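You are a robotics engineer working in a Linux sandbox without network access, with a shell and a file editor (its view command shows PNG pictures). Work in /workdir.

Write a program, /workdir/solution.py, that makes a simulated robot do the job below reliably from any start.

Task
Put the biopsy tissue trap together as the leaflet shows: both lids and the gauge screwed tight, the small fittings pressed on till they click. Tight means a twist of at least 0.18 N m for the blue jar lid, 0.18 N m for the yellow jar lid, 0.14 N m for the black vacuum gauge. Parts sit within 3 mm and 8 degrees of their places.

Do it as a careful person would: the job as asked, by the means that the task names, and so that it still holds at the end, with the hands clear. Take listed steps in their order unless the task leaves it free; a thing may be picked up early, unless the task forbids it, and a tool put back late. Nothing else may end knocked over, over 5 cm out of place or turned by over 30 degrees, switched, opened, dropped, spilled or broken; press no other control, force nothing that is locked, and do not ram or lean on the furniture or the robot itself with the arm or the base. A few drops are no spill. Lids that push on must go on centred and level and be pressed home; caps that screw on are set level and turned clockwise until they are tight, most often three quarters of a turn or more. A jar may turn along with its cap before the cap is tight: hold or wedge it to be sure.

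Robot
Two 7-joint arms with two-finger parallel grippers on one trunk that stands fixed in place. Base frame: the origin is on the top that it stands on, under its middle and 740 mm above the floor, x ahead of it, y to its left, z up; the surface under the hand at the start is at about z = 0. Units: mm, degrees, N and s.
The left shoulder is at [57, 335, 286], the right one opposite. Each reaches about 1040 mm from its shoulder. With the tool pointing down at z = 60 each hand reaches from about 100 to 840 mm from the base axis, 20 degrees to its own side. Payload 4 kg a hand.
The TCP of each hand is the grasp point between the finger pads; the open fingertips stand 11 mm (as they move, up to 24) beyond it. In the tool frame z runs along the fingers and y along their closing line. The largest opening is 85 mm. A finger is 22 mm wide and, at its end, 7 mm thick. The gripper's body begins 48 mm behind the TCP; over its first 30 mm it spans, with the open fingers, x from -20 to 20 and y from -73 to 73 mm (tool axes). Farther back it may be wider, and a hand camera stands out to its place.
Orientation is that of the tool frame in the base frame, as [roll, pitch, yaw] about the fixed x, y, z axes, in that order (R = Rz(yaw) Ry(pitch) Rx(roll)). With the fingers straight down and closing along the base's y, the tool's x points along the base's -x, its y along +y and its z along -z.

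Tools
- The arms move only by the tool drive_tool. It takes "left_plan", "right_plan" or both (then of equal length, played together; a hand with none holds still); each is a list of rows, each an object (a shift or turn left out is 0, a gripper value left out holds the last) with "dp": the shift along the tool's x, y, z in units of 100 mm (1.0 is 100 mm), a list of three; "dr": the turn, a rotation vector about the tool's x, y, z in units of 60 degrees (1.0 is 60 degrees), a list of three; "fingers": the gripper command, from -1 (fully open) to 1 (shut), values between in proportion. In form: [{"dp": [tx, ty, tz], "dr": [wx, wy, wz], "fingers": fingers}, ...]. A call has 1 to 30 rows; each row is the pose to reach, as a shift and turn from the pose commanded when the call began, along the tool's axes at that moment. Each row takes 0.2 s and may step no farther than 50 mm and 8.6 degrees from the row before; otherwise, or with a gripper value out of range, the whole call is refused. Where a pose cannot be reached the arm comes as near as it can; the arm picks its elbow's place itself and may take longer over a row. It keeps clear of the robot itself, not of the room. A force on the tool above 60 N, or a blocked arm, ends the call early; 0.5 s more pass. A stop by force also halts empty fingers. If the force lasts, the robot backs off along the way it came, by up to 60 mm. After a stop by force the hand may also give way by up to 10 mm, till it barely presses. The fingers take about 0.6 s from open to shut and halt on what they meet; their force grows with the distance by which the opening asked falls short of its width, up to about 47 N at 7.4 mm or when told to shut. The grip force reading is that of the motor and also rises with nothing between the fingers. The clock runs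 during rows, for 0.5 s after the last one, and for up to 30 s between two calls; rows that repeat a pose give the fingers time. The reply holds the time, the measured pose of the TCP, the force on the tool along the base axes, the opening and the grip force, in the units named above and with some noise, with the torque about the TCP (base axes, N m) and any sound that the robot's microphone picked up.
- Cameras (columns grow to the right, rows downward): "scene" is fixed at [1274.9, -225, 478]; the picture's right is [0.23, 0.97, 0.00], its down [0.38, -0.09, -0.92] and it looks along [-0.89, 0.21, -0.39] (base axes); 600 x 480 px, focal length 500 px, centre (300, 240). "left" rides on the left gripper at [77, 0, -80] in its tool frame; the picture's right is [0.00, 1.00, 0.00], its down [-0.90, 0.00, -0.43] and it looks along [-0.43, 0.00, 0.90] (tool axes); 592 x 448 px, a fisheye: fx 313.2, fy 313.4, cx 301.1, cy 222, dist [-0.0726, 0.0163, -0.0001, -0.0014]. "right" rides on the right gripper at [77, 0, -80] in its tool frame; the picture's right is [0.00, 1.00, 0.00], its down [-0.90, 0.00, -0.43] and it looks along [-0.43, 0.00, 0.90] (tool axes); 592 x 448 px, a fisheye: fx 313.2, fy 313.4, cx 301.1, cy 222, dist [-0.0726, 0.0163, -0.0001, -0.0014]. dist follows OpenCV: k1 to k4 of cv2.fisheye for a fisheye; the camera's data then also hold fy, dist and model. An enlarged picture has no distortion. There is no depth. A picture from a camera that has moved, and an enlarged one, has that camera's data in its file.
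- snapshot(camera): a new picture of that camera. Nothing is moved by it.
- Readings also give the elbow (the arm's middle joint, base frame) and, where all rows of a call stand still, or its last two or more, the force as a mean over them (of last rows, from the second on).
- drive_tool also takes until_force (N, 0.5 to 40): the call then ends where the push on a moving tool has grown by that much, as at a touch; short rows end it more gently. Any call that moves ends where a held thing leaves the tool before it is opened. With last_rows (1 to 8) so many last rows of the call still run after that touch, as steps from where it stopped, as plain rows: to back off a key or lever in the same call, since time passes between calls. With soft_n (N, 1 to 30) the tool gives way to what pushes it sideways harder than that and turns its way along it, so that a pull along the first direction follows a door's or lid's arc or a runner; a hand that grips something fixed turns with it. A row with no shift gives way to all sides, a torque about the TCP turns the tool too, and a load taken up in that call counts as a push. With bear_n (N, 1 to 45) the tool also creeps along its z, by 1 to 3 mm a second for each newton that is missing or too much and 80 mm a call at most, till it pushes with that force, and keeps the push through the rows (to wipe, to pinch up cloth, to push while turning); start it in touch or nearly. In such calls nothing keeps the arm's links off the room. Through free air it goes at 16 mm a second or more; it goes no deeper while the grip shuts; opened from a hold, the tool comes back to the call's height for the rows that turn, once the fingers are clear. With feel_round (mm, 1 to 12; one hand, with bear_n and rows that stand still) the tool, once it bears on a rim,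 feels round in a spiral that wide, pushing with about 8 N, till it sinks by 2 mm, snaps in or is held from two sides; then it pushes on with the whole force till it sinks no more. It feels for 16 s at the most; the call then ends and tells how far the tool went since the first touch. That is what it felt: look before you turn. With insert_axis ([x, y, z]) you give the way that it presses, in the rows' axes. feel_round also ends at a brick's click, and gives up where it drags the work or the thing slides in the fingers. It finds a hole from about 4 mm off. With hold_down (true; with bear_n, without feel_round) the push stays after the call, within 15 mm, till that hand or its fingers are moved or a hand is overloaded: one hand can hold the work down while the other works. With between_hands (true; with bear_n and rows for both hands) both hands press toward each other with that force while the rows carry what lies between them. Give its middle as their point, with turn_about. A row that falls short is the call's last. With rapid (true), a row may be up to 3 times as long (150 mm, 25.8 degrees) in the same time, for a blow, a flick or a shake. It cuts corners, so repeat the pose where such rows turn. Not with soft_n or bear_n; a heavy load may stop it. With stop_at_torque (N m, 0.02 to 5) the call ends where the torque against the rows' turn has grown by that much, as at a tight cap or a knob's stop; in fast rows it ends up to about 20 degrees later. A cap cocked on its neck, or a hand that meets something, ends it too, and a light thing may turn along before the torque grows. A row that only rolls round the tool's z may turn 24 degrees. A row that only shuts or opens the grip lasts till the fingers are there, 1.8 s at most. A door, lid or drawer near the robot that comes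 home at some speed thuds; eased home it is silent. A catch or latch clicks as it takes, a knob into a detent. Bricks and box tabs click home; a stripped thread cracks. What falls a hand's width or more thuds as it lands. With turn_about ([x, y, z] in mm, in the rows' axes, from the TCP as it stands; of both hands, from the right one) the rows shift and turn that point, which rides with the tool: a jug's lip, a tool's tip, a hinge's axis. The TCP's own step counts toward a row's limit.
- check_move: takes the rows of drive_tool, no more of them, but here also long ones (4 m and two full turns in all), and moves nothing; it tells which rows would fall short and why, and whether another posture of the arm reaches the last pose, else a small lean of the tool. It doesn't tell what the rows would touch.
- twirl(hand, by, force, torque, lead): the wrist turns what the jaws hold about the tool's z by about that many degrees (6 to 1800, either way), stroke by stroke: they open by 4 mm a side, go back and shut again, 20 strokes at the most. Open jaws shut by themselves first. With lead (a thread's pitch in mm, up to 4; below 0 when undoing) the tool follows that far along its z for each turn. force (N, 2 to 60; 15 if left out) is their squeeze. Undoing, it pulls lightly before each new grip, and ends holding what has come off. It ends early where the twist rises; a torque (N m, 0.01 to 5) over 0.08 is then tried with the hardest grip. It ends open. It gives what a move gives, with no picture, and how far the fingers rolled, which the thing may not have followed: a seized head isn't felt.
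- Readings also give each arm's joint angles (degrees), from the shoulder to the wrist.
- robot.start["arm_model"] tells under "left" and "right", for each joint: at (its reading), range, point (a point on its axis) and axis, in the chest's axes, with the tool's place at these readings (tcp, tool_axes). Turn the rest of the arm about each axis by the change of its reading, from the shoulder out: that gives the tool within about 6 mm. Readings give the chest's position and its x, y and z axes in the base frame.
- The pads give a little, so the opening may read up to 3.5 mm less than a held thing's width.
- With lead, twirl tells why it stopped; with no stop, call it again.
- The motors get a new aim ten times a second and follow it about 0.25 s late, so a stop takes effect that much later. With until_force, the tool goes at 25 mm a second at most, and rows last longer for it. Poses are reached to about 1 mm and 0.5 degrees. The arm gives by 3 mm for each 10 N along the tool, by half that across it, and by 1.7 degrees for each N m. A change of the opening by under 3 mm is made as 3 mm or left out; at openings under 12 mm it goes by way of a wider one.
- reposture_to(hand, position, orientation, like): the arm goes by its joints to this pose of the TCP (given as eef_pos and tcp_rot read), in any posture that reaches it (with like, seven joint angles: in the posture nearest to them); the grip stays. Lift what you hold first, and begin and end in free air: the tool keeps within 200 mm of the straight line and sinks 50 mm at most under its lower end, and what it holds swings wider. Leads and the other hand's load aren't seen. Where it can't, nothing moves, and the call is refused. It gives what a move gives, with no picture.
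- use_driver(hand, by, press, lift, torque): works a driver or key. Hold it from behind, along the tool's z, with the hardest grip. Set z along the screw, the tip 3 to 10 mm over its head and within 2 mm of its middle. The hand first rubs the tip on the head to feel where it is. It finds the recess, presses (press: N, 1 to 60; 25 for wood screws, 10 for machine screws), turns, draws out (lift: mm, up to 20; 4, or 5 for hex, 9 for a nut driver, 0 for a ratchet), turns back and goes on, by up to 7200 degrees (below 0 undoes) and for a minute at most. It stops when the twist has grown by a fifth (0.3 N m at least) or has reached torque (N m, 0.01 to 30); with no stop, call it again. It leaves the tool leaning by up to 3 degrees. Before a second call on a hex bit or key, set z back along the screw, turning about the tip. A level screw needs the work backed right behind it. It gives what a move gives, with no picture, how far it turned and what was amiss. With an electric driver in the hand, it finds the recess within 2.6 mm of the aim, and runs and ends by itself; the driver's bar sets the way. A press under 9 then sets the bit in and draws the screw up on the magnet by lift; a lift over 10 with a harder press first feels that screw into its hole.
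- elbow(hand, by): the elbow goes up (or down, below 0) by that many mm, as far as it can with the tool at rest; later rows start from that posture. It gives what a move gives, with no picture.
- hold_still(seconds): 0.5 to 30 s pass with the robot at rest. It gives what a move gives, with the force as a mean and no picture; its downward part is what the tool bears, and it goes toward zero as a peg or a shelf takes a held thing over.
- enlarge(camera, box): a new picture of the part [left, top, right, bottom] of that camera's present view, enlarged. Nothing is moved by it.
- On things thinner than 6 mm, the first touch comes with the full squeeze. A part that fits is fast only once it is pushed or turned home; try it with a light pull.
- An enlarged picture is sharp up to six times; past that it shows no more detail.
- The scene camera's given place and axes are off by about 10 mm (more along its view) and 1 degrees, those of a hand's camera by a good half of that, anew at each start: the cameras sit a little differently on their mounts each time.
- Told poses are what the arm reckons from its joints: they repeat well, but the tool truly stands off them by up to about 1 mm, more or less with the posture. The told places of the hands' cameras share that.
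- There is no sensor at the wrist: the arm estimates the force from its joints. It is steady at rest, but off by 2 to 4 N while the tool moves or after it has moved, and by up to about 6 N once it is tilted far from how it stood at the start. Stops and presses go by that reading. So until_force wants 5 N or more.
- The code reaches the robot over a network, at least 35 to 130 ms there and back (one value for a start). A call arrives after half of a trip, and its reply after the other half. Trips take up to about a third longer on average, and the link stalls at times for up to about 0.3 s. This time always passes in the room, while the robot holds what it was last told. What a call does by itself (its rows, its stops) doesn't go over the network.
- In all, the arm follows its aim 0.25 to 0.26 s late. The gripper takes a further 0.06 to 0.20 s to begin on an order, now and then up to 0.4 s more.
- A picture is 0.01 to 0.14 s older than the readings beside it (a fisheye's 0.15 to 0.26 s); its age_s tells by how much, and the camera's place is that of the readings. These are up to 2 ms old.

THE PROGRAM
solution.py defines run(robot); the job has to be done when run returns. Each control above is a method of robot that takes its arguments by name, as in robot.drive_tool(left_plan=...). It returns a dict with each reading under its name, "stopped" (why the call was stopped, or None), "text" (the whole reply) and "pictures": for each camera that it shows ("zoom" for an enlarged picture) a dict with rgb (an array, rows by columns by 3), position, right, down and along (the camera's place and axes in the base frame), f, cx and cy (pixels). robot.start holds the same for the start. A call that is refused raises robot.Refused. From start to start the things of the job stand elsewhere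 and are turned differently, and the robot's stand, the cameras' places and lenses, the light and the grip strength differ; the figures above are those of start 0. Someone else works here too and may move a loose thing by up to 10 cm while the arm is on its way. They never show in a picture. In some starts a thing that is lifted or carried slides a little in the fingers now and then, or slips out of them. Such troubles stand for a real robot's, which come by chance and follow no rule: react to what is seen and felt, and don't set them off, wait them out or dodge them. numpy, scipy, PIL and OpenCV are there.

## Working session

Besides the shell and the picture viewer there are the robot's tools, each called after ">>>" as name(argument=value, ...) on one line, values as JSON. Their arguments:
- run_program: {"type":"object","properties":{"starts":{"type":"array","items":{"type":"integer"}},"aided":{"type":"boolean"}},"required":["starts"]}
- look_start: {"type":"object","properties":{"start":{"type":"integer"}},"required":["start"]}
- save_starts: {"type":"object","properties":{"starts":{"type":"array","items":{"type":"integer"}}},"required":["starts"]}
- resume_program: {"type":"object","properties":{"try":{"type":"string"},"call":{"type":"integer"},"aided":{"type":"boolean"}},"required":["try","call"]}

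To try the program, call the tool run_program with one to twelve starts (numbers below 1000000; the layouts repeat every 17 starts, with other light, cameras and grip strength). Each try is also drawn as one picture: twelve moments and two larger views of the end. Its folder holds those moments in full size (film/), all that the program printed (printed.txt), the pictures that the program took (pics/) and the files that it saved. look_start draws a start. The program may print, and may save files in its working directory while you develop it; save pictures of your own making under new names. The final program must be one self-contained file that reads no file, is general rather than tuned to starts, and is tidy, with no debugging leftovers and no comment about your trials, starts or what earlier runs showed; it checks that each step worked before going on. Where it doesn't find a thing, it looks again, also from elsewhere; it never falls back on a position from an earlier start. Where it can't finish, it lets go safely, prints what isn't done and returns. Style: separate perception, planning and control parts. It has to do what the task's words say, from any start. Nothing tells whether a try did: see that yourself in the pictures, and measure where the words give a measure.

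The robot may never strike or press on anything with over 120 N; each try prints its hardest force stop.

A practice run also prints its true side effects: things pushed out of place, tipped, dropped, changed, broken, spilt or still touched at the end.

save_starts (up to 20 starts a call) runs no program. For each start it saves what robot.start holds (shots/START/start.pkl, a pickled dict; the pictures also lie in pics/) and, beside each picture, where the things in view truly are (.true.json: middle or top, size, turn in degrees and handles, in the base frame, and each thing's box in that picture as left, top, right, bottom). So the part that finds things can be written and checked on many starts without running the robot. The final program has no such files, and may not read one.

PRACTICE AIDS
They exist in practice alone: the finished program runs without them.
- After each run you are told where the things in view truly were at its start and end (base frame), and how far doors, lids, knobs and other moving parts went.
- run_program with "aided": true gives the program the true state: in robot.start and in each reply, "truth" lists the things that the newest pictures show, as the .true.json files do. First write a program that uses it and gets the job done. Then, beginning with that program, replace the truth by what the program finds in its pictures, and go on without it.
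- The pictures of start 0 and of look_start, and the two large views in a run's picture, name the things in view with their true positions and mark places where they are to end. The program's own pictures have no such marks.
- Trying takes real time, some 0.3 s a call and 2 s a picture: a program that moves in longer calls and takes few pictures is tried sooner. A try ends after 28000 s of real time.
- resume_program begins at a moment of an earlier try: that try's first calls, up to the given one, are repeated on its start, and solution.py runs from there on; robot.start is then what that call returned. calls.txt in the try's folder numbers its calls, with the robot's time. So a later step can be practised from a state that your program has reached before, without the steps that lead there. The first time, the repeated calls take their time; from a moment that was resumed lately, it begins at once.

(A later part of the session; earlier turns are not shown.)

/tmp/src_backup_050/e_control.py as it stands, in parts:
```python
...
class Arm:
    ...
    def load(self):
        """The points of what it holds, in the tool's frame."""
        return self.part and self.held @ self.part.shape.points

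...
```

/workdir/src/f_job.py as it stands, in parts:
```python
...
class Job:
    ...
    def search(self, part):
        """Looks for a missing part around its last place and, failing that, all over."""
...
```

>>> run_program(starts=[246,300,301,302,303,304,305,306,307,314])

```text
start 246: the program ran to its end; ended at 1487 s after 887 calls; force stops 0; side effects: none; picture: runs/055_start246/film.png
truly, at the start (base frame, mm): trap stand middle [441.0, 47.0, 16.0], turned -104.0 degrees; collecting jar middle [546.0, -278.0, 39.0], turned 134.0 degrees; overflow jar middle [477.0, -205.0, 32.0], turned 134.0 degrees; green tissue basket middle [610.0, -217.0, 42.0], turned 134.0 degrees; white float cage middle [516.0, -162.0, 35.0], turned 132.0 degrees; orange float middle [195.0, 45.0, 18.0], turned 135.0 degrees; grey link pipe middle [279.0, 298.0, 23.0], turned -29.0 degrees; blue jar lid middle [676.0, -154.0, 20.0], turned 134.0 degrees; yellow jar lid middle [594.0, -50.0, 20.0], turned 170.0 degrees; purple check valve middle [127.0, 42.0, 9.0], turned 129.0 degrees; white air filter middle [102.0, 139.0, 28.0], turned 135.0 degrees; silver hose barb middle [283.0, 156.0, 20.0], turned 135.0 degrees; black vacuum gauge middle [233.0, 106.0, 17.0], turned 135.0 degrees; red regulator knob middle [202.0, 155.0, 13.0], turned -169.0 degrees; brass silencer middle [147.0, 124.0, 13.0], turned 137.0 degrees; trap jar tray middle [578.0, -178.0, 6.0], turned 134.0 degrees
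truly, at the end (base frame, mm): trap stand middle [441.0, 48.0, 16.0], turned -104.0 degrees; collecting jar middle [480.0, 81.0, 41.0], turned -86.0 degrees; overflow jar middle [459.0, -1.0, 34.0], turned -132.0 degrees; green tissue basket middle [481.0, 82.0, 48.0], turned 59.0 degrees; white float cage middle [459.0, 0.0, 41.0], turned 59.0 degrees; orange float middle [459.0, 1.0, 28.0], turned 102.0 degrees; grey link pipe middle [469.0, 40.0, 133.0], turned 76.0 degrees; blue jar lid middle [480.0, 81.0, 84.0], turned -136.0 degrees; yellow jar lid middle [459.0, -1.0, 70.0], turned -16.0 degrees; purple check valve middle [480.0, 81.0, 107.0], turned 15.0 degrees; white air filter middle [459.0, -1.0, 100.0], turned 121.0 degrees; silver hose barb middle [415.0, 135.0, 38.0], turned 71.0 degrees; black vacuum gauge middle [403.0, 88.0, 35.0], turned 83.0 degrees; red regulator knob middle [389.0, 30.0, 31.0], turned -44.0 degrees; brass silencer middle [377.0, -15.0, 36.0], turned -45.0 degrees; trap leaflet middle [218.0, -231.0, 133.0], turned 131.0 degrees
Trouble: the collecting jar is not in its place.
The trap is put together.

start 300: the program ran to its end; ended at 1461 s after 854 calls; force stops 0; side effects: none; picture: runs/055_start300/film.png
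truly, at the start (base frame, mm): trap stand middle [355.0, -42.0, 16.0], turned 63.0 degrees; collecting jar middle [543.0, -291.0, 39.0], turned 135.0 degrees; overflow jar middle [472.0, -221.0, 32.0], turned 135.0 degrees; green tissue basket middle [605.0, -229.0, 42.0], turned 135.0 degrees; white float cage middle [573.0, -88.0, 35.0], turned -163.0 degrees; orange float middle [195.0, 45.0, 18.0], turned 135.0 degrees; grey link pipe middle [248.0, 314.0, 23.0], turned 71.0 degrees; blue jar lid middle [670.0, -164.0, 20.0], turned 135.0 degrees; yellow jar lid middle [506.0, 32.0, 16.0], turned 38.0 degrees; purple check valve middle [99.0, 32.0, 9.0], turned -65.0 degrees; white air filter middle [123.0, 115.0, 22.0], turned 55.0 degrees; silver hose barb middle [283.0, 156.0, 20.0], turned 135.0 degrees; black vacuum gauge middle [233.0, 106.0, 17.0], turned 135.0 degrees; red regulator knob middle [203.0, 175.0, 13.0], turned 64.0 degrees; brass silencer middle [62.0, 66.0, 9.0], turned -87.0 degrees; trap jar tray middle [573.0, -191.0, 6.0], turned 135.0 degrees
truly, at the end (base frame, mm): trap stand middle [356.0, -42.0, 16.0], turned 63.0 degrees; collecting jar middle [311.0, -66.0, 41.0], turned -107.0 degrees; overflow jar middle [348.0, 10.0, 34.0], turned -148.0 degrees; green tissue basket middle [311.0, -66.0, 48.0], turned -145.0 degrees; white float cage middle [349.0, 10.0, 41.0], turned -67.0 degrees; grey link pipe middle [330.0, -28.0, 133.0], turned 63.0 degrees; blue jar lid middle [311.0, -66.0, 84.0], turned 4.0 degrees; yellow jar lid middle [348.0, 10.0, 70.0], turned -66.0 degrees; purple check valve middle [311.0, -66.0, 107.0], turned -88.0 degrees; white air filter middle [348.0, 10.0, 100.0], turned 52.0 degrees; silver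 hose barb middle [362.0, -133.0, 38.0], turned -142.0 degrees; black vacuum gauge middle [384.0, -90.0, 35.0], turned 130.0 degrees; red regulator knob middle [411.0, -36.0, 31.0], turned -2.0 degrees; brass silencer middle [431.0, 5.0, 36.0], turned -50.0 degrees; trap leaflet middle [205.0, -215.0, 133.0], turned 134.0 degrees
The trap is put together.

start 301: the program ran to its end; ended at 1524 s after 897 calls; force stops 0; side effects: none; picture: runs/055_start301/film.png
truly, at the start (base frame, mm): trap stand middle [450.0, 49.0, 16.0], turned 84.0 degrees; collecting jar middle [591.0, -234.0, 39.0], turned 134.0 degrees; overflow jar middle [522.0, -162.0, 32.0], turned 134.0 degrees; green tissue basket middle [654.0, -173.0, 42.0], turned 134.0 degrees; white float cage middle [542.0, -100.0, 35.0], turned 92.0 degrees; orange float middle [231.0, 81.0, 18.0], turned 135.0 degrees; grey link pipe middle [226.0, 173.0, 24.0], turned 35.0 degrees; blue jar lid middle [721.0, -109.0, 20.0], turned 134.0 degrees; yellow jar lid middle [651.0, -37.0, 20.0], turned 134.0 degrees; purple check valve middle [294.0, 239.0, 13.0], turned -176.0 degrees; white air filter middle [156.0, 202.0, 22.0], turned -179.0 degrees; silver hose barb middle [318.0, 191.0, 20.0], turned 135.0 degrees; black vacuum gauge middle [269.0, 141.0, 17.0], turned 135.0 degrees; red regulator knob middle [234.0, 305.0, 13.0], turned 155.0 degrees; brass silencer middle [325.0, 352.0, 9.0], turned 80.0 degrees; trap leaflet middle [222.0, -170.0, 133.0], turned 137.0 degrees
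truly, at the end (base frame, mm): trap stand middle [451.0, 49.0, 16.0], turned 84.0 degrees; collecting jar middle [417.0, 12.0, 41.0], turned 52.0 degrees; overflow jar middle [426.0, 95.0, 34.0], turned 34.0 degrees; green tissue basket middle [418.0, 11.0, 48.0], turned 87.0 degrees; grey link pipe middle [422.0, 53.0, 133.0], turned 84.0 degrees; blue jar lid middle [417.0, 12.0, 84.0], turned 1.0 degrees; yellow jar lid middle [426.0, 95.0, 70.0], turned 175.0 degrees; purple check valve middle [417.0, 12.0, 107.0], turned -117.0 degrees; white air filter middle [426.0, 95.0, 100.0], turned -54.0 degrees; silver hose barb middle [489.0, -33.0, 38.0], turned -121.0 degrees; black vacuum gauge middle [494.0, 15.0, 35.0], turned 170.0 degrees; red regulator knob middle [500.0, 75.0, 31.0], turned -21.0 degrees; brass silencer middle [504.0, 120.0, 36.0], turned 158.0 degrees; trap leaflet middle [222.0, -170.0, 133.0], turned 137.0 degrees; trap fittings tray middle [255.0, 198.0, 6.0], turned 135.0 degrees
The trap is put together.

start 302: the program ran to its end; ended at 1421 s after 820 calls; force stops 0; side effects: none; picture: runs/055_start302/film.png
truly, at the start (base frame, mm): trap stand middle [430.0, 60.0, 16.0], turned 60.0 degrees; collecting jar middle [578.0, -256.0, 39.0], turned 135.0 degrees; overflow jar middle [508.0, -185.0, 32.0], turned 135.0 degrees; green tissue basket middle [641.0, -194.0, 42.0], turned 135.0 degrees; white float cage middle [583.0, -88.0, 35.0], turned -114.0 degrees; orange float middle [244.0, 89.0, 18.0], turned 134.0 degrees; grey link pipe middle [337.0, 243.0, 24.0], turned -48.0 degrees; blue jar lid middle [706.0, -129.0, 20.0], turned 135.0 degrees; yellow jar lid middle [635.0, -58.0, 20.0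], turned 135.0 degrees; purple check valve middle [345.0, 307.0, 13.0], turned 110.0 degrees; white air filter middle [152.0, 184.0, 28.0], turned 134.0 degrees; silver hose barb middle [333.0, 198.0, 20.0], turned 134.0 degrees; black vacuum gauge middle [283.0, 149.0, 17.0], turned 134.0 degrees; red regulator knob middle [90.0, 144.0, 9.0], turned 118.0 degrees; brass silencer middle [275.0, 291.0, 13.0], turned 52.0 degrees; trap leaflet middle [246.0, -199.0, 133.0], turned 126.0 degrees
truly, at the end (base frame, mm): trap stand middle [431.0, 60.0, 16.0], turned 60.0 degrees; collecting jar middle [384.0, 39.0, 41.0], turned -162.0 degrees; overflow jar middle [426.0, 111.0, 34.0], turned -154.0 degrees; green tissue basket middle [384.0, 38.0, 48.0], turned -135.0 degrees; white float cage middle [426.0, 111.0, 41.0], turned 146.0 degrees; grey link pipe middle [405.0, 75.0, 133.0], turned -121.0 degrees; blue jar lid middle [384.0, 39.0, 84.0], turned -132.0 degrees; yellow jar lid middle [426.0, 111.0, 70.0], turned -146.0 degrees; purple check valve middle [384.0, 39.0, 107.0], turned -159.0 degrees; white air filter middle [426.0, 111.0, 100.0], turned 95.0 degrees; silver hose barb middle [432.0, -31.0, 38.0], turned 55.0 degrees; black vacuum gauge middle [456.0, 11.0, 35.0], turned 125.0 degrees; red regulator knob middle [486.0, 63.0, 31.0], turned 98.0 degrees; brass silencer middle [509.0, 103.0, 36.0], turned 74.0 degrees; trap leaflet middle [246.0, -199.0, 133.0], turned 126.0 degrees; trap fittings tray middle [270.0, 206.0, 6.0], turned 134.0 degrees
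Trouble: the collecting jar is not in its place.
The trap is put together.

start 303: the program ran to its end; ended at 1536 s after 837 calls; force stops 0; side effects: none; picture: runs/055_start303/film.png
truly, at the start (base frame, mm): trap stand middle [426.0, 25.0, 16.0], turned 136.0 degrees; collecting jar middle [569.0, -256.0, 39.0], turned 134.0 degrees; overflow jar middle [499.0, -185.0, 32.0], turned 134.0 degrees; green tissue basket middle [632.0, -194.0, 42.0], turned 134.0 degrees; white float cage middle [514.0, -122.0, 35.0], turned 15.0 degrees; orange float middle [229.0, 78.0, 18.0], turned 134.0 degrees; grey link pipe middle [305.0, 339.0, 23.0], turned 90.0 degrees; blue jar lid middle [697.0, -130.0, 20.0], turned 134.0 degrees; yellow jar lid middle [512.0, 146.0, 16.0], turned -36.0 degrees; purple check valve middle [212.0, 173.0, 13.0], turned 46.0 degrees; white air filter middle [173.0, 224.0, 22.0], turned 65.0 degrees; silver hose barb middle [318.0, 187.0, 20.0], turned 134.0 degrees; black vacuum gauge middle [268.0, 138.0, 17.0], turned 134.0 degrees; red regulator knob middle [192.0, 137.0, 13.0], turned 115.0 degrees; brass silencer middle [289.0, 261.0, 13.0], turned 40.0 degrees; trap leaflet middle [268.0, -196.0, 133.0], turned 133.0 degrees
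truly, at the end (base frame, mm): trap stand middle [427.0, 25.0, 16.0], turned 136.0 degrees; collecting jar middle [436.0, -25.0, 41.0], turned -105.0 degrees; overflow jar middle [376.0, 33.0, 34.0], turned -156.0 degrees; green tissue basket middle [437.0, -24.0, 48.0], turned -105.0 degrees; white float cage middle [377.0, 32.0, 41.0], turned 122.0 degrees; grey link pipe middle [407.0, 4.0, 133.0], turned 136.0 degrees; blue jar lid middle [436.0, -25.0, 84.0], turned 65.0 degrees; yellow jar lid middle [376.0, 33.0, 70.0], turned -140.0 degrees; purple check valve middle [436.0, -25.0, 107.0], turned -64.0 degrees; white air filter middle [376.0, 33.0, 100.0], turned 162.0 degrees; silver hose barb middle [515.0, 4.0, 38.0], turned 111.0 degrees; black vacuum gauge middle [480.0, 37.0, 35.0], turned -147.0 degrees; red regulator knob middle [437.0, 79.0, 31.0], turned 121.0 degrees; brass silencer middle [404.0, 111.0, 36.0], turned 47.0 degrees; trap leaflet middle [268.0, -196.0, 133.0], turned 133.0 degrees; trap fittings tray middle [254.0, 195.0, 6.0], turned 134.0 degrees
The trap is put together.

start 304: the program ran to its end; ended at 1707 s after 916 calls; force stops 0; side effects: none; picture: runs/055_start304/film.png
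truly, at the start (base frame, mm): trap stand middle [454.0, 49.0, 16.0], turned 62.0 degrees; collecting jar middle [564.0, -249.0, 39.0], turned 132.0 degrees; overflow jar middle [498.0, -175.0, 32.0], turned 132.0 degrees; green tissue basket middle [630.0, -191.0, 42.0], turned 132.0 degrees; white float cage middle [538.0, -102.0, 35.0], turned 55.0 degrees; orange float middle [230.0, 81.0, 18.0], turned 135.0 degrees; grey link pipe middle [296.0, 351.0, 25.0], turned -180.0 degrees; blue jar lid middle [698.0, -129.0, 20.0], turned 132.0 degrees; yellow jar lid middle [634.0, -19.0, 20.0], turned 87.0 degrees; purple check valve middle [267.0, 222.0, 13.0], turned -13.0 degrees; white air filter middle [73.0, 132.0, 18.0], turned 138.0 degrees; silver hose barb middle [318.0, 191.0, 20.0], turned 135.0 degrees; black vacuum gauge middle [269.0, 141.0, 17.0], turned 135.0 degrees; red regulator knob middle [201.0, 169.0, 13.0], turned 54.0 degrees; brass silencer middle [366.0, 250.0, 13.0], turned -132.0 degrees; trap leaflet middle [294.0, -213.0, 133.0], turned 135.0 degrees
truly, at the end (base frame, mm): trap stand middle [454.0, 49.0, 16.0], turned 62.0 degrees; collecting jar middle [408.0, 28.0, 41.0], turned 179.0 degrees; overflow jar middle [448.0, 101.0, 34.0], turned -136.0 degrees; green tissue basket middle [409.0, 28.0, 48.0], turned 178.0 degrees; white float cage middle [448.0, 102.0, 41.0], turned 158.0 degrees; grey link pipe middle [428.0, 64.0, 133.0], turned -119.0 degrees; blue jar lid middle [408.0, 28.0, 84.0], turned -118.0 degrees; yellow jar lid middle [448.0, 101.0, 70.0], turned -60.0 degrees; purple check valve middle [408.0, 28.0, 107.0], turned -76.0 degrees; white air filter middle [448.0, 101.0, 100.0], turned -100.0 degrees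; silver hose barb middle [458.0, -41.0, 38.0], turned -143.0 degrees; black vacuum gauge middle [480.0, 1.0, 35.0], turned 150.0 degrees; red regulator knob middle [509.0, 54.0, 31.0], turned 165.0 degrees; brass silencer middle [531.0, 95.0, 36.0], turned -80.0 degrees; trap leaflet middle [294.0, -213.0, 133.0], turned 135.0 degrees; trap fittings tray middle [255.0, 202.0, 6.0], turned 135.0 degrees
Trouble: the check valve is not in its place.
The trap is put together.

start 305: the program ran to its end; ended at 1478 s after 872 calls; force stops 0; side effects: none; picture: runs/055_start305/film.png
truly, at the start (base frame, mm): trap stand middle [479.0, 49.0, 16.0], turned 150.0 degrees; collecting jar middle [578.0, -256.0, 39.0], turned 135.0 degrees; overflow jar middle [508.0, -185.0, 32.0], turned 135.0 degrees; green tissue basket middle [641.0, -194.0, 42.0], turned 135.0 degrees; white float cage middle [575.0, -91.0, 35.0], turned -109.0 degrees; orange float middle [231.0, 81.0, 18.0], turned 135.0 degrees; grey link pipe middle [328.0, 272.0, 24.0], turned 135.0 degrees; blue jar lid middle [706.0, -129.0, 20.0], turned 135.0 degrees; yellow jar lid middle [635.0, -58.0, 20.0], turned 135.0 degrees; purple check valve middle [223.0, 159.0, 13.0], turned 119.0 degrees; white air filter middle [197.0, 233.0, 22.0], turned -117.0 degrees; silver hose barb middle [318.0, 191.0, 20.0], turned 135.0 degrees; black vacuum gauge middle [269.0, 141.0, 17.0], turned 135.0 degrees; red regulator knob middle [380.0, 289.0, 9.0], turned -38.0 degrees; brass silencer middle [130.0, 76.0, 9.0], turned -86.0 degrees; trap leaflet middle [260.0, -215.0, 133.0], turned 137.0 degrees
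truly, at the end (base frame, mm): trap stand middle [480.0, 50.0, 16.0], turned 150.0 degrees; collecting jar middle [502.0, 4.0, 41.0], turned -114.0 degrees; overflow jar middle [428.0, 45.0, 34.0], turned -100.0 degrees; green tissue basket middle [501.0, 4.0, 48.0], turned -135.0 degrees; white float cage middle [428.0, 45.0, 41.0], turned 20.0 degrees; grey link pipe middle [465.0, 25.0, 133.0], turned 150.0 degrees; blue jar lid middle [502.0, 4.0, 84.0], turned 55.0 degrees; yellow jar lid middle [428.0, 45.0, 70.0], turned 40.0 degrees; purple check valve middle [502.0, 4.0, 107.0], turned -8.0 degrees; white air filter middle [428.0, 45.0, 100.0], turned 62.0 degrees; silver hose barb middle [570.0, 51.0, 38.0], turned 107.0 degrees; black vacuum gauge middle [529.0, 75.0, 35.0], turned 77.0 degrees; red regulator knob middle [477.0, 105.0, 31.0], turned -81.0 degrees; brass silencer middle [437.0, 128.0, 36.0], turned -33.0 degrees; trap leaflet middle [260.0, -215.0, 133.0], turned 137.0 degrees; trap fittings tray middle [254.0, 197.0, 6.0], turned 135.0 degrees
Trouble: the yellow lid is not in its place.
The trap is put together.

start 306: the program ran to its end; ended at 1482 s after 861 calls; force stops 0; side effects: none; picture: runs/055_start306/film.png
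truly, at the start (base frame, mm): trap stand middle [411.0, 15.0, 16.0], turned 124.0 degrees; collecting jar middle [578.0, -256.0, 39.0], turned 135.0 degrees; overflow jar middle [508.0, -185.0, 32.0], turned 135.0 degrees; green tissue basket middle [641.0, -194.0, 42.0], turned 135.0 degrees; white float cage middle [610.0, -71.0, 35.0], turned 42.0 degrees; orange float middle [231.0, 81.0, 18.0], turned 135.0 degrees; grey link pipe middle [275.0, 244.0, 24.0], turned -164.0 degrees; blue jar lid middle [706.0, -129.0, 20.0], turned 135.0 degrees; yellow jar lid middle [540.0, 121.0, 16.0], turned -150.0 degrees; purple check valve middle [220.0, 293.0, 13.0], turned -176.0 degrees; white air filter middle [171.0, 131.0, 22.0], turned 45.0 degrees; silver hose barb middle [318.0, 191.0, 20.0], turned 135.0 degrees; black vacuum gauge middle [269.0, 141.0, 17.0], turned 135.0 degrees; red regulator knob middle [221.0, 170.0, 13.0], turned 42.0 degrees; brass silencer middle [135.0, 78.0, 9.0], turned 25.0 degrees; trap leaflet middle [257.0, -212.0, 133.0], turned 139.0 degrees
truly, at the end (base frame, mm): trap stand middle [411.0, 15.0, 16.0], turned 124.0 degrees; collecting jar middle [410.0, -36.0, 41.0], turned -153.0 degrees; overflow jar middle [362.0, 34.0, 34.0], turned -177.0 degrees; green tissue basket middle [410.0, -35.0, 48.0], turned -153.0 degrees; white float cage middle [362.0, 34.0, 41.0], turned 162.0 degrees; grey link pipe middle [387.0, -1.0, 133.0], turned -56.0 degrees; blue jar lid middle [410.0, -36.0, 84.0], turned 4.0 degrees; yellow jar lid middle [362.0, 34.0, 70.0], turned -3.0 degrees; purple check valve middle [410.0, -36.0, 107.0], turned 28.0 degrees; white air filter middle [362.0, 34.0, 100.0], turned -32.0 degrees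; silver hose barb middle [493.0, -25.0, 38.0], turned 99.0 degrees; black vacuum gauge middle [466.0, 15.0, 35.0], turned -130.0 degrees; red regulator knob middle [433.0, 65.0, 31.0], turned 35.0 degrees; brass silencer middle [408.0, 104.0, 36.0], turned 75.0 degrees; trap leaflet middle [257.0, -212.0, 133.0], turned 139.0 degrees; trap fittings tray middle [254.0, 198.0, 6.0], turned 135.0 degrees
Trouble: the blue lid is not in its place.
The trap is put together.

start 307: the program ran to its end; ended at 1473 s after 826 calls; force stops 0; side effects: none; picture: runs/055_start307/film.png
truly, at the start (base frame, mm): trap stand middle [421.0, 12.0, 16.0], turned 126.0 degrees; collecting jar middle [585.0, -231.0, 39.0], turned 132.0 degrees; overflow jar middle [518.0, -157.0, 32.0], turned 132.0 degrees; green tissue basket middle [650.0, -173.0, 42.0], turned 132.0 degrees; white float cage middle [575.0, -108.0, 35.0], turned 52.0 degrees; orange float middle [231.0, 81.0, 18.0], turned 135.0 degrees; grey link pipe middle [283.0, 259.0, 24.0], turned 8.0 degrees; blue jar lid middle [719.0, -111.0, 20.0], turned 132.0 degrees; yellow jar lid middle [455.0, 151.0, 16.0], turned -145.0 degrees; purple check valve middle [171.0, 62.0, 9.0], turned -133.0 degrees; white air filter middle [188.0, 195.0, 22.0], turned 133.0 degrees; silver hose barb middle [318.0, 191.0, 20.0], turned 135.0 degrees; black vacuum gauge middle [269.0, 141.0, 17.0], turned 135.0 degrees; red regulator knob middle [226.0, 166.0, 13.0], turned -52.0 degrees; brass silencer middle [116.0, 94.0, 9.0], turned 93.0 degrees; trap leaflet middle [245.0, -195.0, 133.0], turned 132.0 degrees
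truly, at the end (base frame, mm): trap stand middle [422.0, 13.0, 16.0], turned 126.0 degrees; collecting jar middle [422.0, -38.0, 41.0], turned 138.0 degrees; overflow jar middle [372.0, 29.0, 34.0], turned -109.0 degrees; green tissue basket middle [422.0, -38.0, 48.0], turned 120.0 degrees; white float cage middle [372.0, 29.0, 41.0], turned 172.0 degrees; grey link pipe middle [398.0, -5.0, 133.0], turned 127.0 degrees; blue jar lid middle [422.0, -38.0, 84.0], turned -122.0 degrees; yellow jar lid middle [372.0, 29.0, 70.0], turned -8.0 degrees; purple check valve middle [422.0, -38.0, 107.0], turned -125.0 degrees; white air filter middle [372.0, 29.0, 100.0], turned -45.0 degrees; silver hose barb middle [505.0, -23.0, 38.0], turned 102.0 degrees; black vacuum gauge middle [476.0, 16.0, 35.0], turned -147.0 degrees; red regulator knob middle [441.0, 64.0, 31.0], turned 4.0 degrees; brass silencer middle [414.0, 101.0, 36.0], turned 36.0 degrees; trap leaflet middle [245.0, -195.0, 133.0], turned 132.0 degrees; trap fittings tray middle [255.0, 198.0, 6.0], turned 135.0 degrees
The trap is put together.

start 314: the program ran to its end; ended at 1525 s after 856 calls; force stops 0; side effects: none; picture: runs/055_start314/film.png
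truly, at the start (base frame, mm): trap stand middle [441.0, 47.0, 16.0], turned -104.0 degrees; collecting jar middle [546.0, -278.0, 39.0], turned 134.0 degrees; overflow jar middle [477.0, -205.0, 32.0], turned 134.0 degrees; green tissue basket middle [610.0, -217.0, 42.0], turned 134.0 degrees; white float cage middle [516.0, -162.0, 35.0], turned 132.0 degrees; orange float middle [195.0, 45.0, 18.0], turned 135.0 degrees; grey link pipe middle [279.0, 298.0, 23.0], turned -29.0 degrees; blue jar lid middle [676.0, -154.0, 20.0], turned 134.0 degrees; yellow jar lid middle [594.0, -50.0, 20.0], turned 170.0 degrees; purple check valve middle [127.0, 42.0, 9.0], turned 129.0 degrees; white air filter middle [102.0, 139.0, 28.0], turned 135.0 degrees; silver hose barb middle [283.0, 156.0, 20.0], turned 135.0 degrees; black vacuum gauge middle [233.0, 106.0, 17.0], turned 135.0 degrees; red regulator knob middle [202.0, 155.0, 13.0], turned -169.0 degrees; brass silencer middle [147.0, 124.0, 13.0], turned 137.0 degrees; trap leaflet middle [212.0, -235.0, 133.0], turned 129.0 degrees
truly, at the end (base frame, mm): trap stand middle [441.0, 47.0, 16.0], turned -104.0 degrees; collecting jar middle [480.0, 81.0, 41.0], turned -117.0 degrees; overflow jar middle [461.0, -1.0, 34.0], turned 43.0 degrees; green tissue basket middle [480.0, 81.0, 48.0], turned 148.0 degrees; white float cage middle [461.0, -2.0, 41.0], turned -135.0 degrees; grey link pipe middle [470.0, 40.0, 133.0], turned 76.0 degrees; blue jar lid middle [480.0, 81.0, 84.0], turned -147.0 degrees; yellow jar lid middle [461.0, -1.0, 70.0], turned -110.0 degrees; purple check valve middle [480.0, 81.0, 107.0], turned -155.0 degrees; white air filter middle [461.0, -1.0, 100.0], turned 171.0 degrees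; silver hose barb middle [415.0, 134.0, 38.0], turned -129.0 degrees; black vacuum gauge middle [403.0, 87.0, 35.0], turned 3.0 degrees; red regulator knob middle [389.0, 29.0, 31.0], turned 116.0 degrees; brass silencer middle [378.0, -16.0, 36.0], turned -35.0 degrees; trap leaflet middle [212.0, -235.0, 133.0], turned 129.0 degrees
The trap is put together.
```

```bash
cd /workdir; python3 - <<'E'
import glob,json,re,collections
R=collections.defaultdict(dict)
for f in glob.glob('shots/*/pics/*.true.json')+glob.glob('runs/*/pics/000*.true.json'):
    m=re.search(r'(?:shots/|start)(\d+)',f); s=int(m.group(1))
    if s%17 not in (8,11): continue
    d=json.load(open(f)); d=d if isinstance(d,list) else d.get('things',d)
    for t in (d if isinstance(d,list) else d.values()):
        if isinstance(t,dict) and 'leaflet' in t.get('name',''): R[s%17][s]=(t.get('centre') or t.get('middle'),t.get('yaw'))
for k in R:
    for s in sorted(R[k]): print(k,s,R[k][s])
import cv2,numpy as np
for r in ('055_start246',):
    fs=sorted(glob.glob(f'/workdir/runs/{r}/film/*.png')); ims=[cv2.imread(f) for f in fs]
    g=[cv2.GaussianBlur(cv2.cvtColor(i,cv2.COLOR_BGR2GRAY).astype(np.float32),(0,0),1.2) for i in ims]
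    for box in ((205,228,275,264),(208,145,250,200),(280,135,335,225)):
        x0,y0,x1,y1=box; out=[]
        for k in range(12):
            W=np.float32([[1,0,x0],[0,1,y0]])
            try: c,W=cv2.findTransformECC(g[0][y0:y1,x0:x1],g[k],W,cv2.MOTION_TRANSLATION); out.append(f'{W[0,2]-x0:.2f},{W[1,2]-y0:.2f}({c:.2f})')
            except Exception as e: out.append('x')
        print(out)
E
```

```text
11 1014 ([201.0, -216.0, 133.0], 134.0)
11 1031 ([200.0, -216.0, 133.0], 133.0)
11 1048 ([201.0, -217.0, 133.0], 134.0)
8 1011 ([215.0, -234.0, 133.0], 130.0)
8 1028 ([221.0, -234.0, 133.0], 131.0)
['-0.06,0.00(1.00)', '0.28,-0.00(0.86)', '0.32,-0.15(0.95)', '0.36,-0.10(0.94)', '0.16,-0.04(0.95)', '0.31,-0.04(0.85)', '0.20,0.02(0.83)', '0.10,0.06(0.92)', '0.41,-0.06(0.86)', '0.38,-0.17(0.96)', '0.39,-0.08(0.87)', '-0.04,-0.11(0.79)']
['-0.04,-0.02(1.00)', '0.26,-0.00(0.97)', '0.21,-0.09(0.95)', '0.26,-0.03(0.97)', '0.11,-0.07(0.98)', '0.28,-0.06(0.97)', '0.20,-0.14(0.95)', '0.21,-0.01(0.98)', '0.26,0.01(0.95)', '-0.13,0.14(0.89)', '0.19,0.06(0.93)', '0.20,-0.05(0.98)']
['-0.01,0.01(1.00)', '-0.14,0.09(0.91)', '0.05,-0.09(0.92)', 'x', '2.48,-1.15(0.12)', '0.03,0.00(0.89)', '0.03,-0.04(0.94)', '0.29,0.13(0.83)', '0.08,-0.07(0.92)', '0.05,-0.05(0.93)', '0.05,-0.10(0.92)', '-0.02,-0.11(0.94)']
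```

>>> save_starts(starts=[246,249,300])

```text
shots/246: start.pkl, pics/000_scene.true.json, pics/000_right.true.json, pics/000_left.true.json
shots/249: start.pkl, pics/000_scene.true.json, pics/000_right.true.json, pics/000_left.true.json
shots/300: start.pkl, pics/000_scene.true.json, pics/000_right.true.json, pics/000_left.true.json
```

View /workdir/runs/055_start246/film.png

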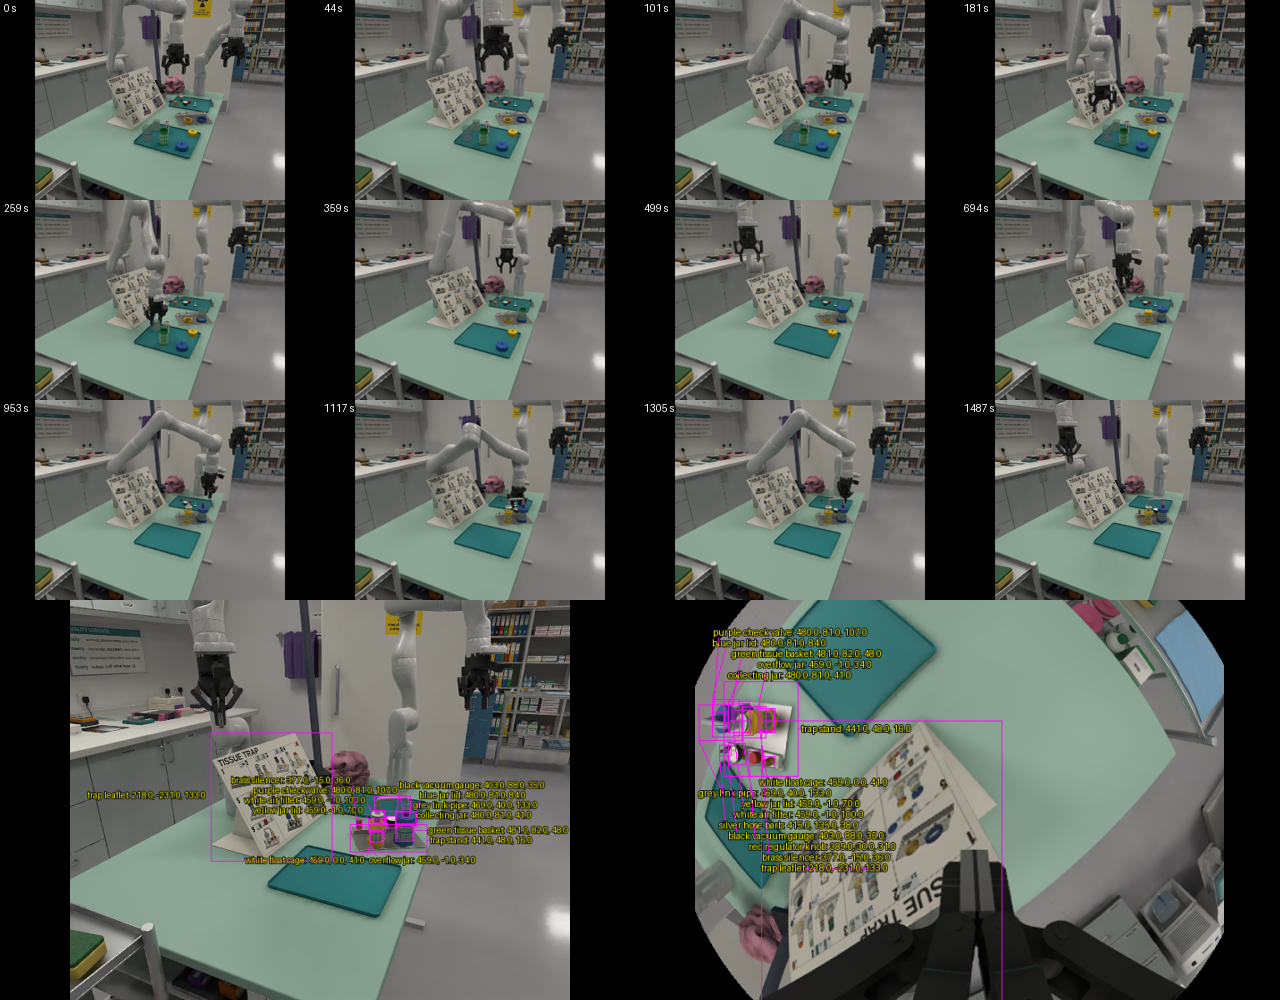

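```bash
cd /workdir; python3 - <<'E'
import glob,json
for s in (246,249,300):
    d=json.load(open(f'shots/{s}/pics/000_scene.true.json')); d=d if isinstance(d,list) else d.get('things',d)
    for t in (d if isinstance(d,list) else d.values()):
        if 'leaflet' in t.get('name',''): print(s,t.get('centre') or t.get('middle'),t.get('yaw'))
E
cmp solution.py /tmp/solution_055.py && echo same
```

```text
same
```

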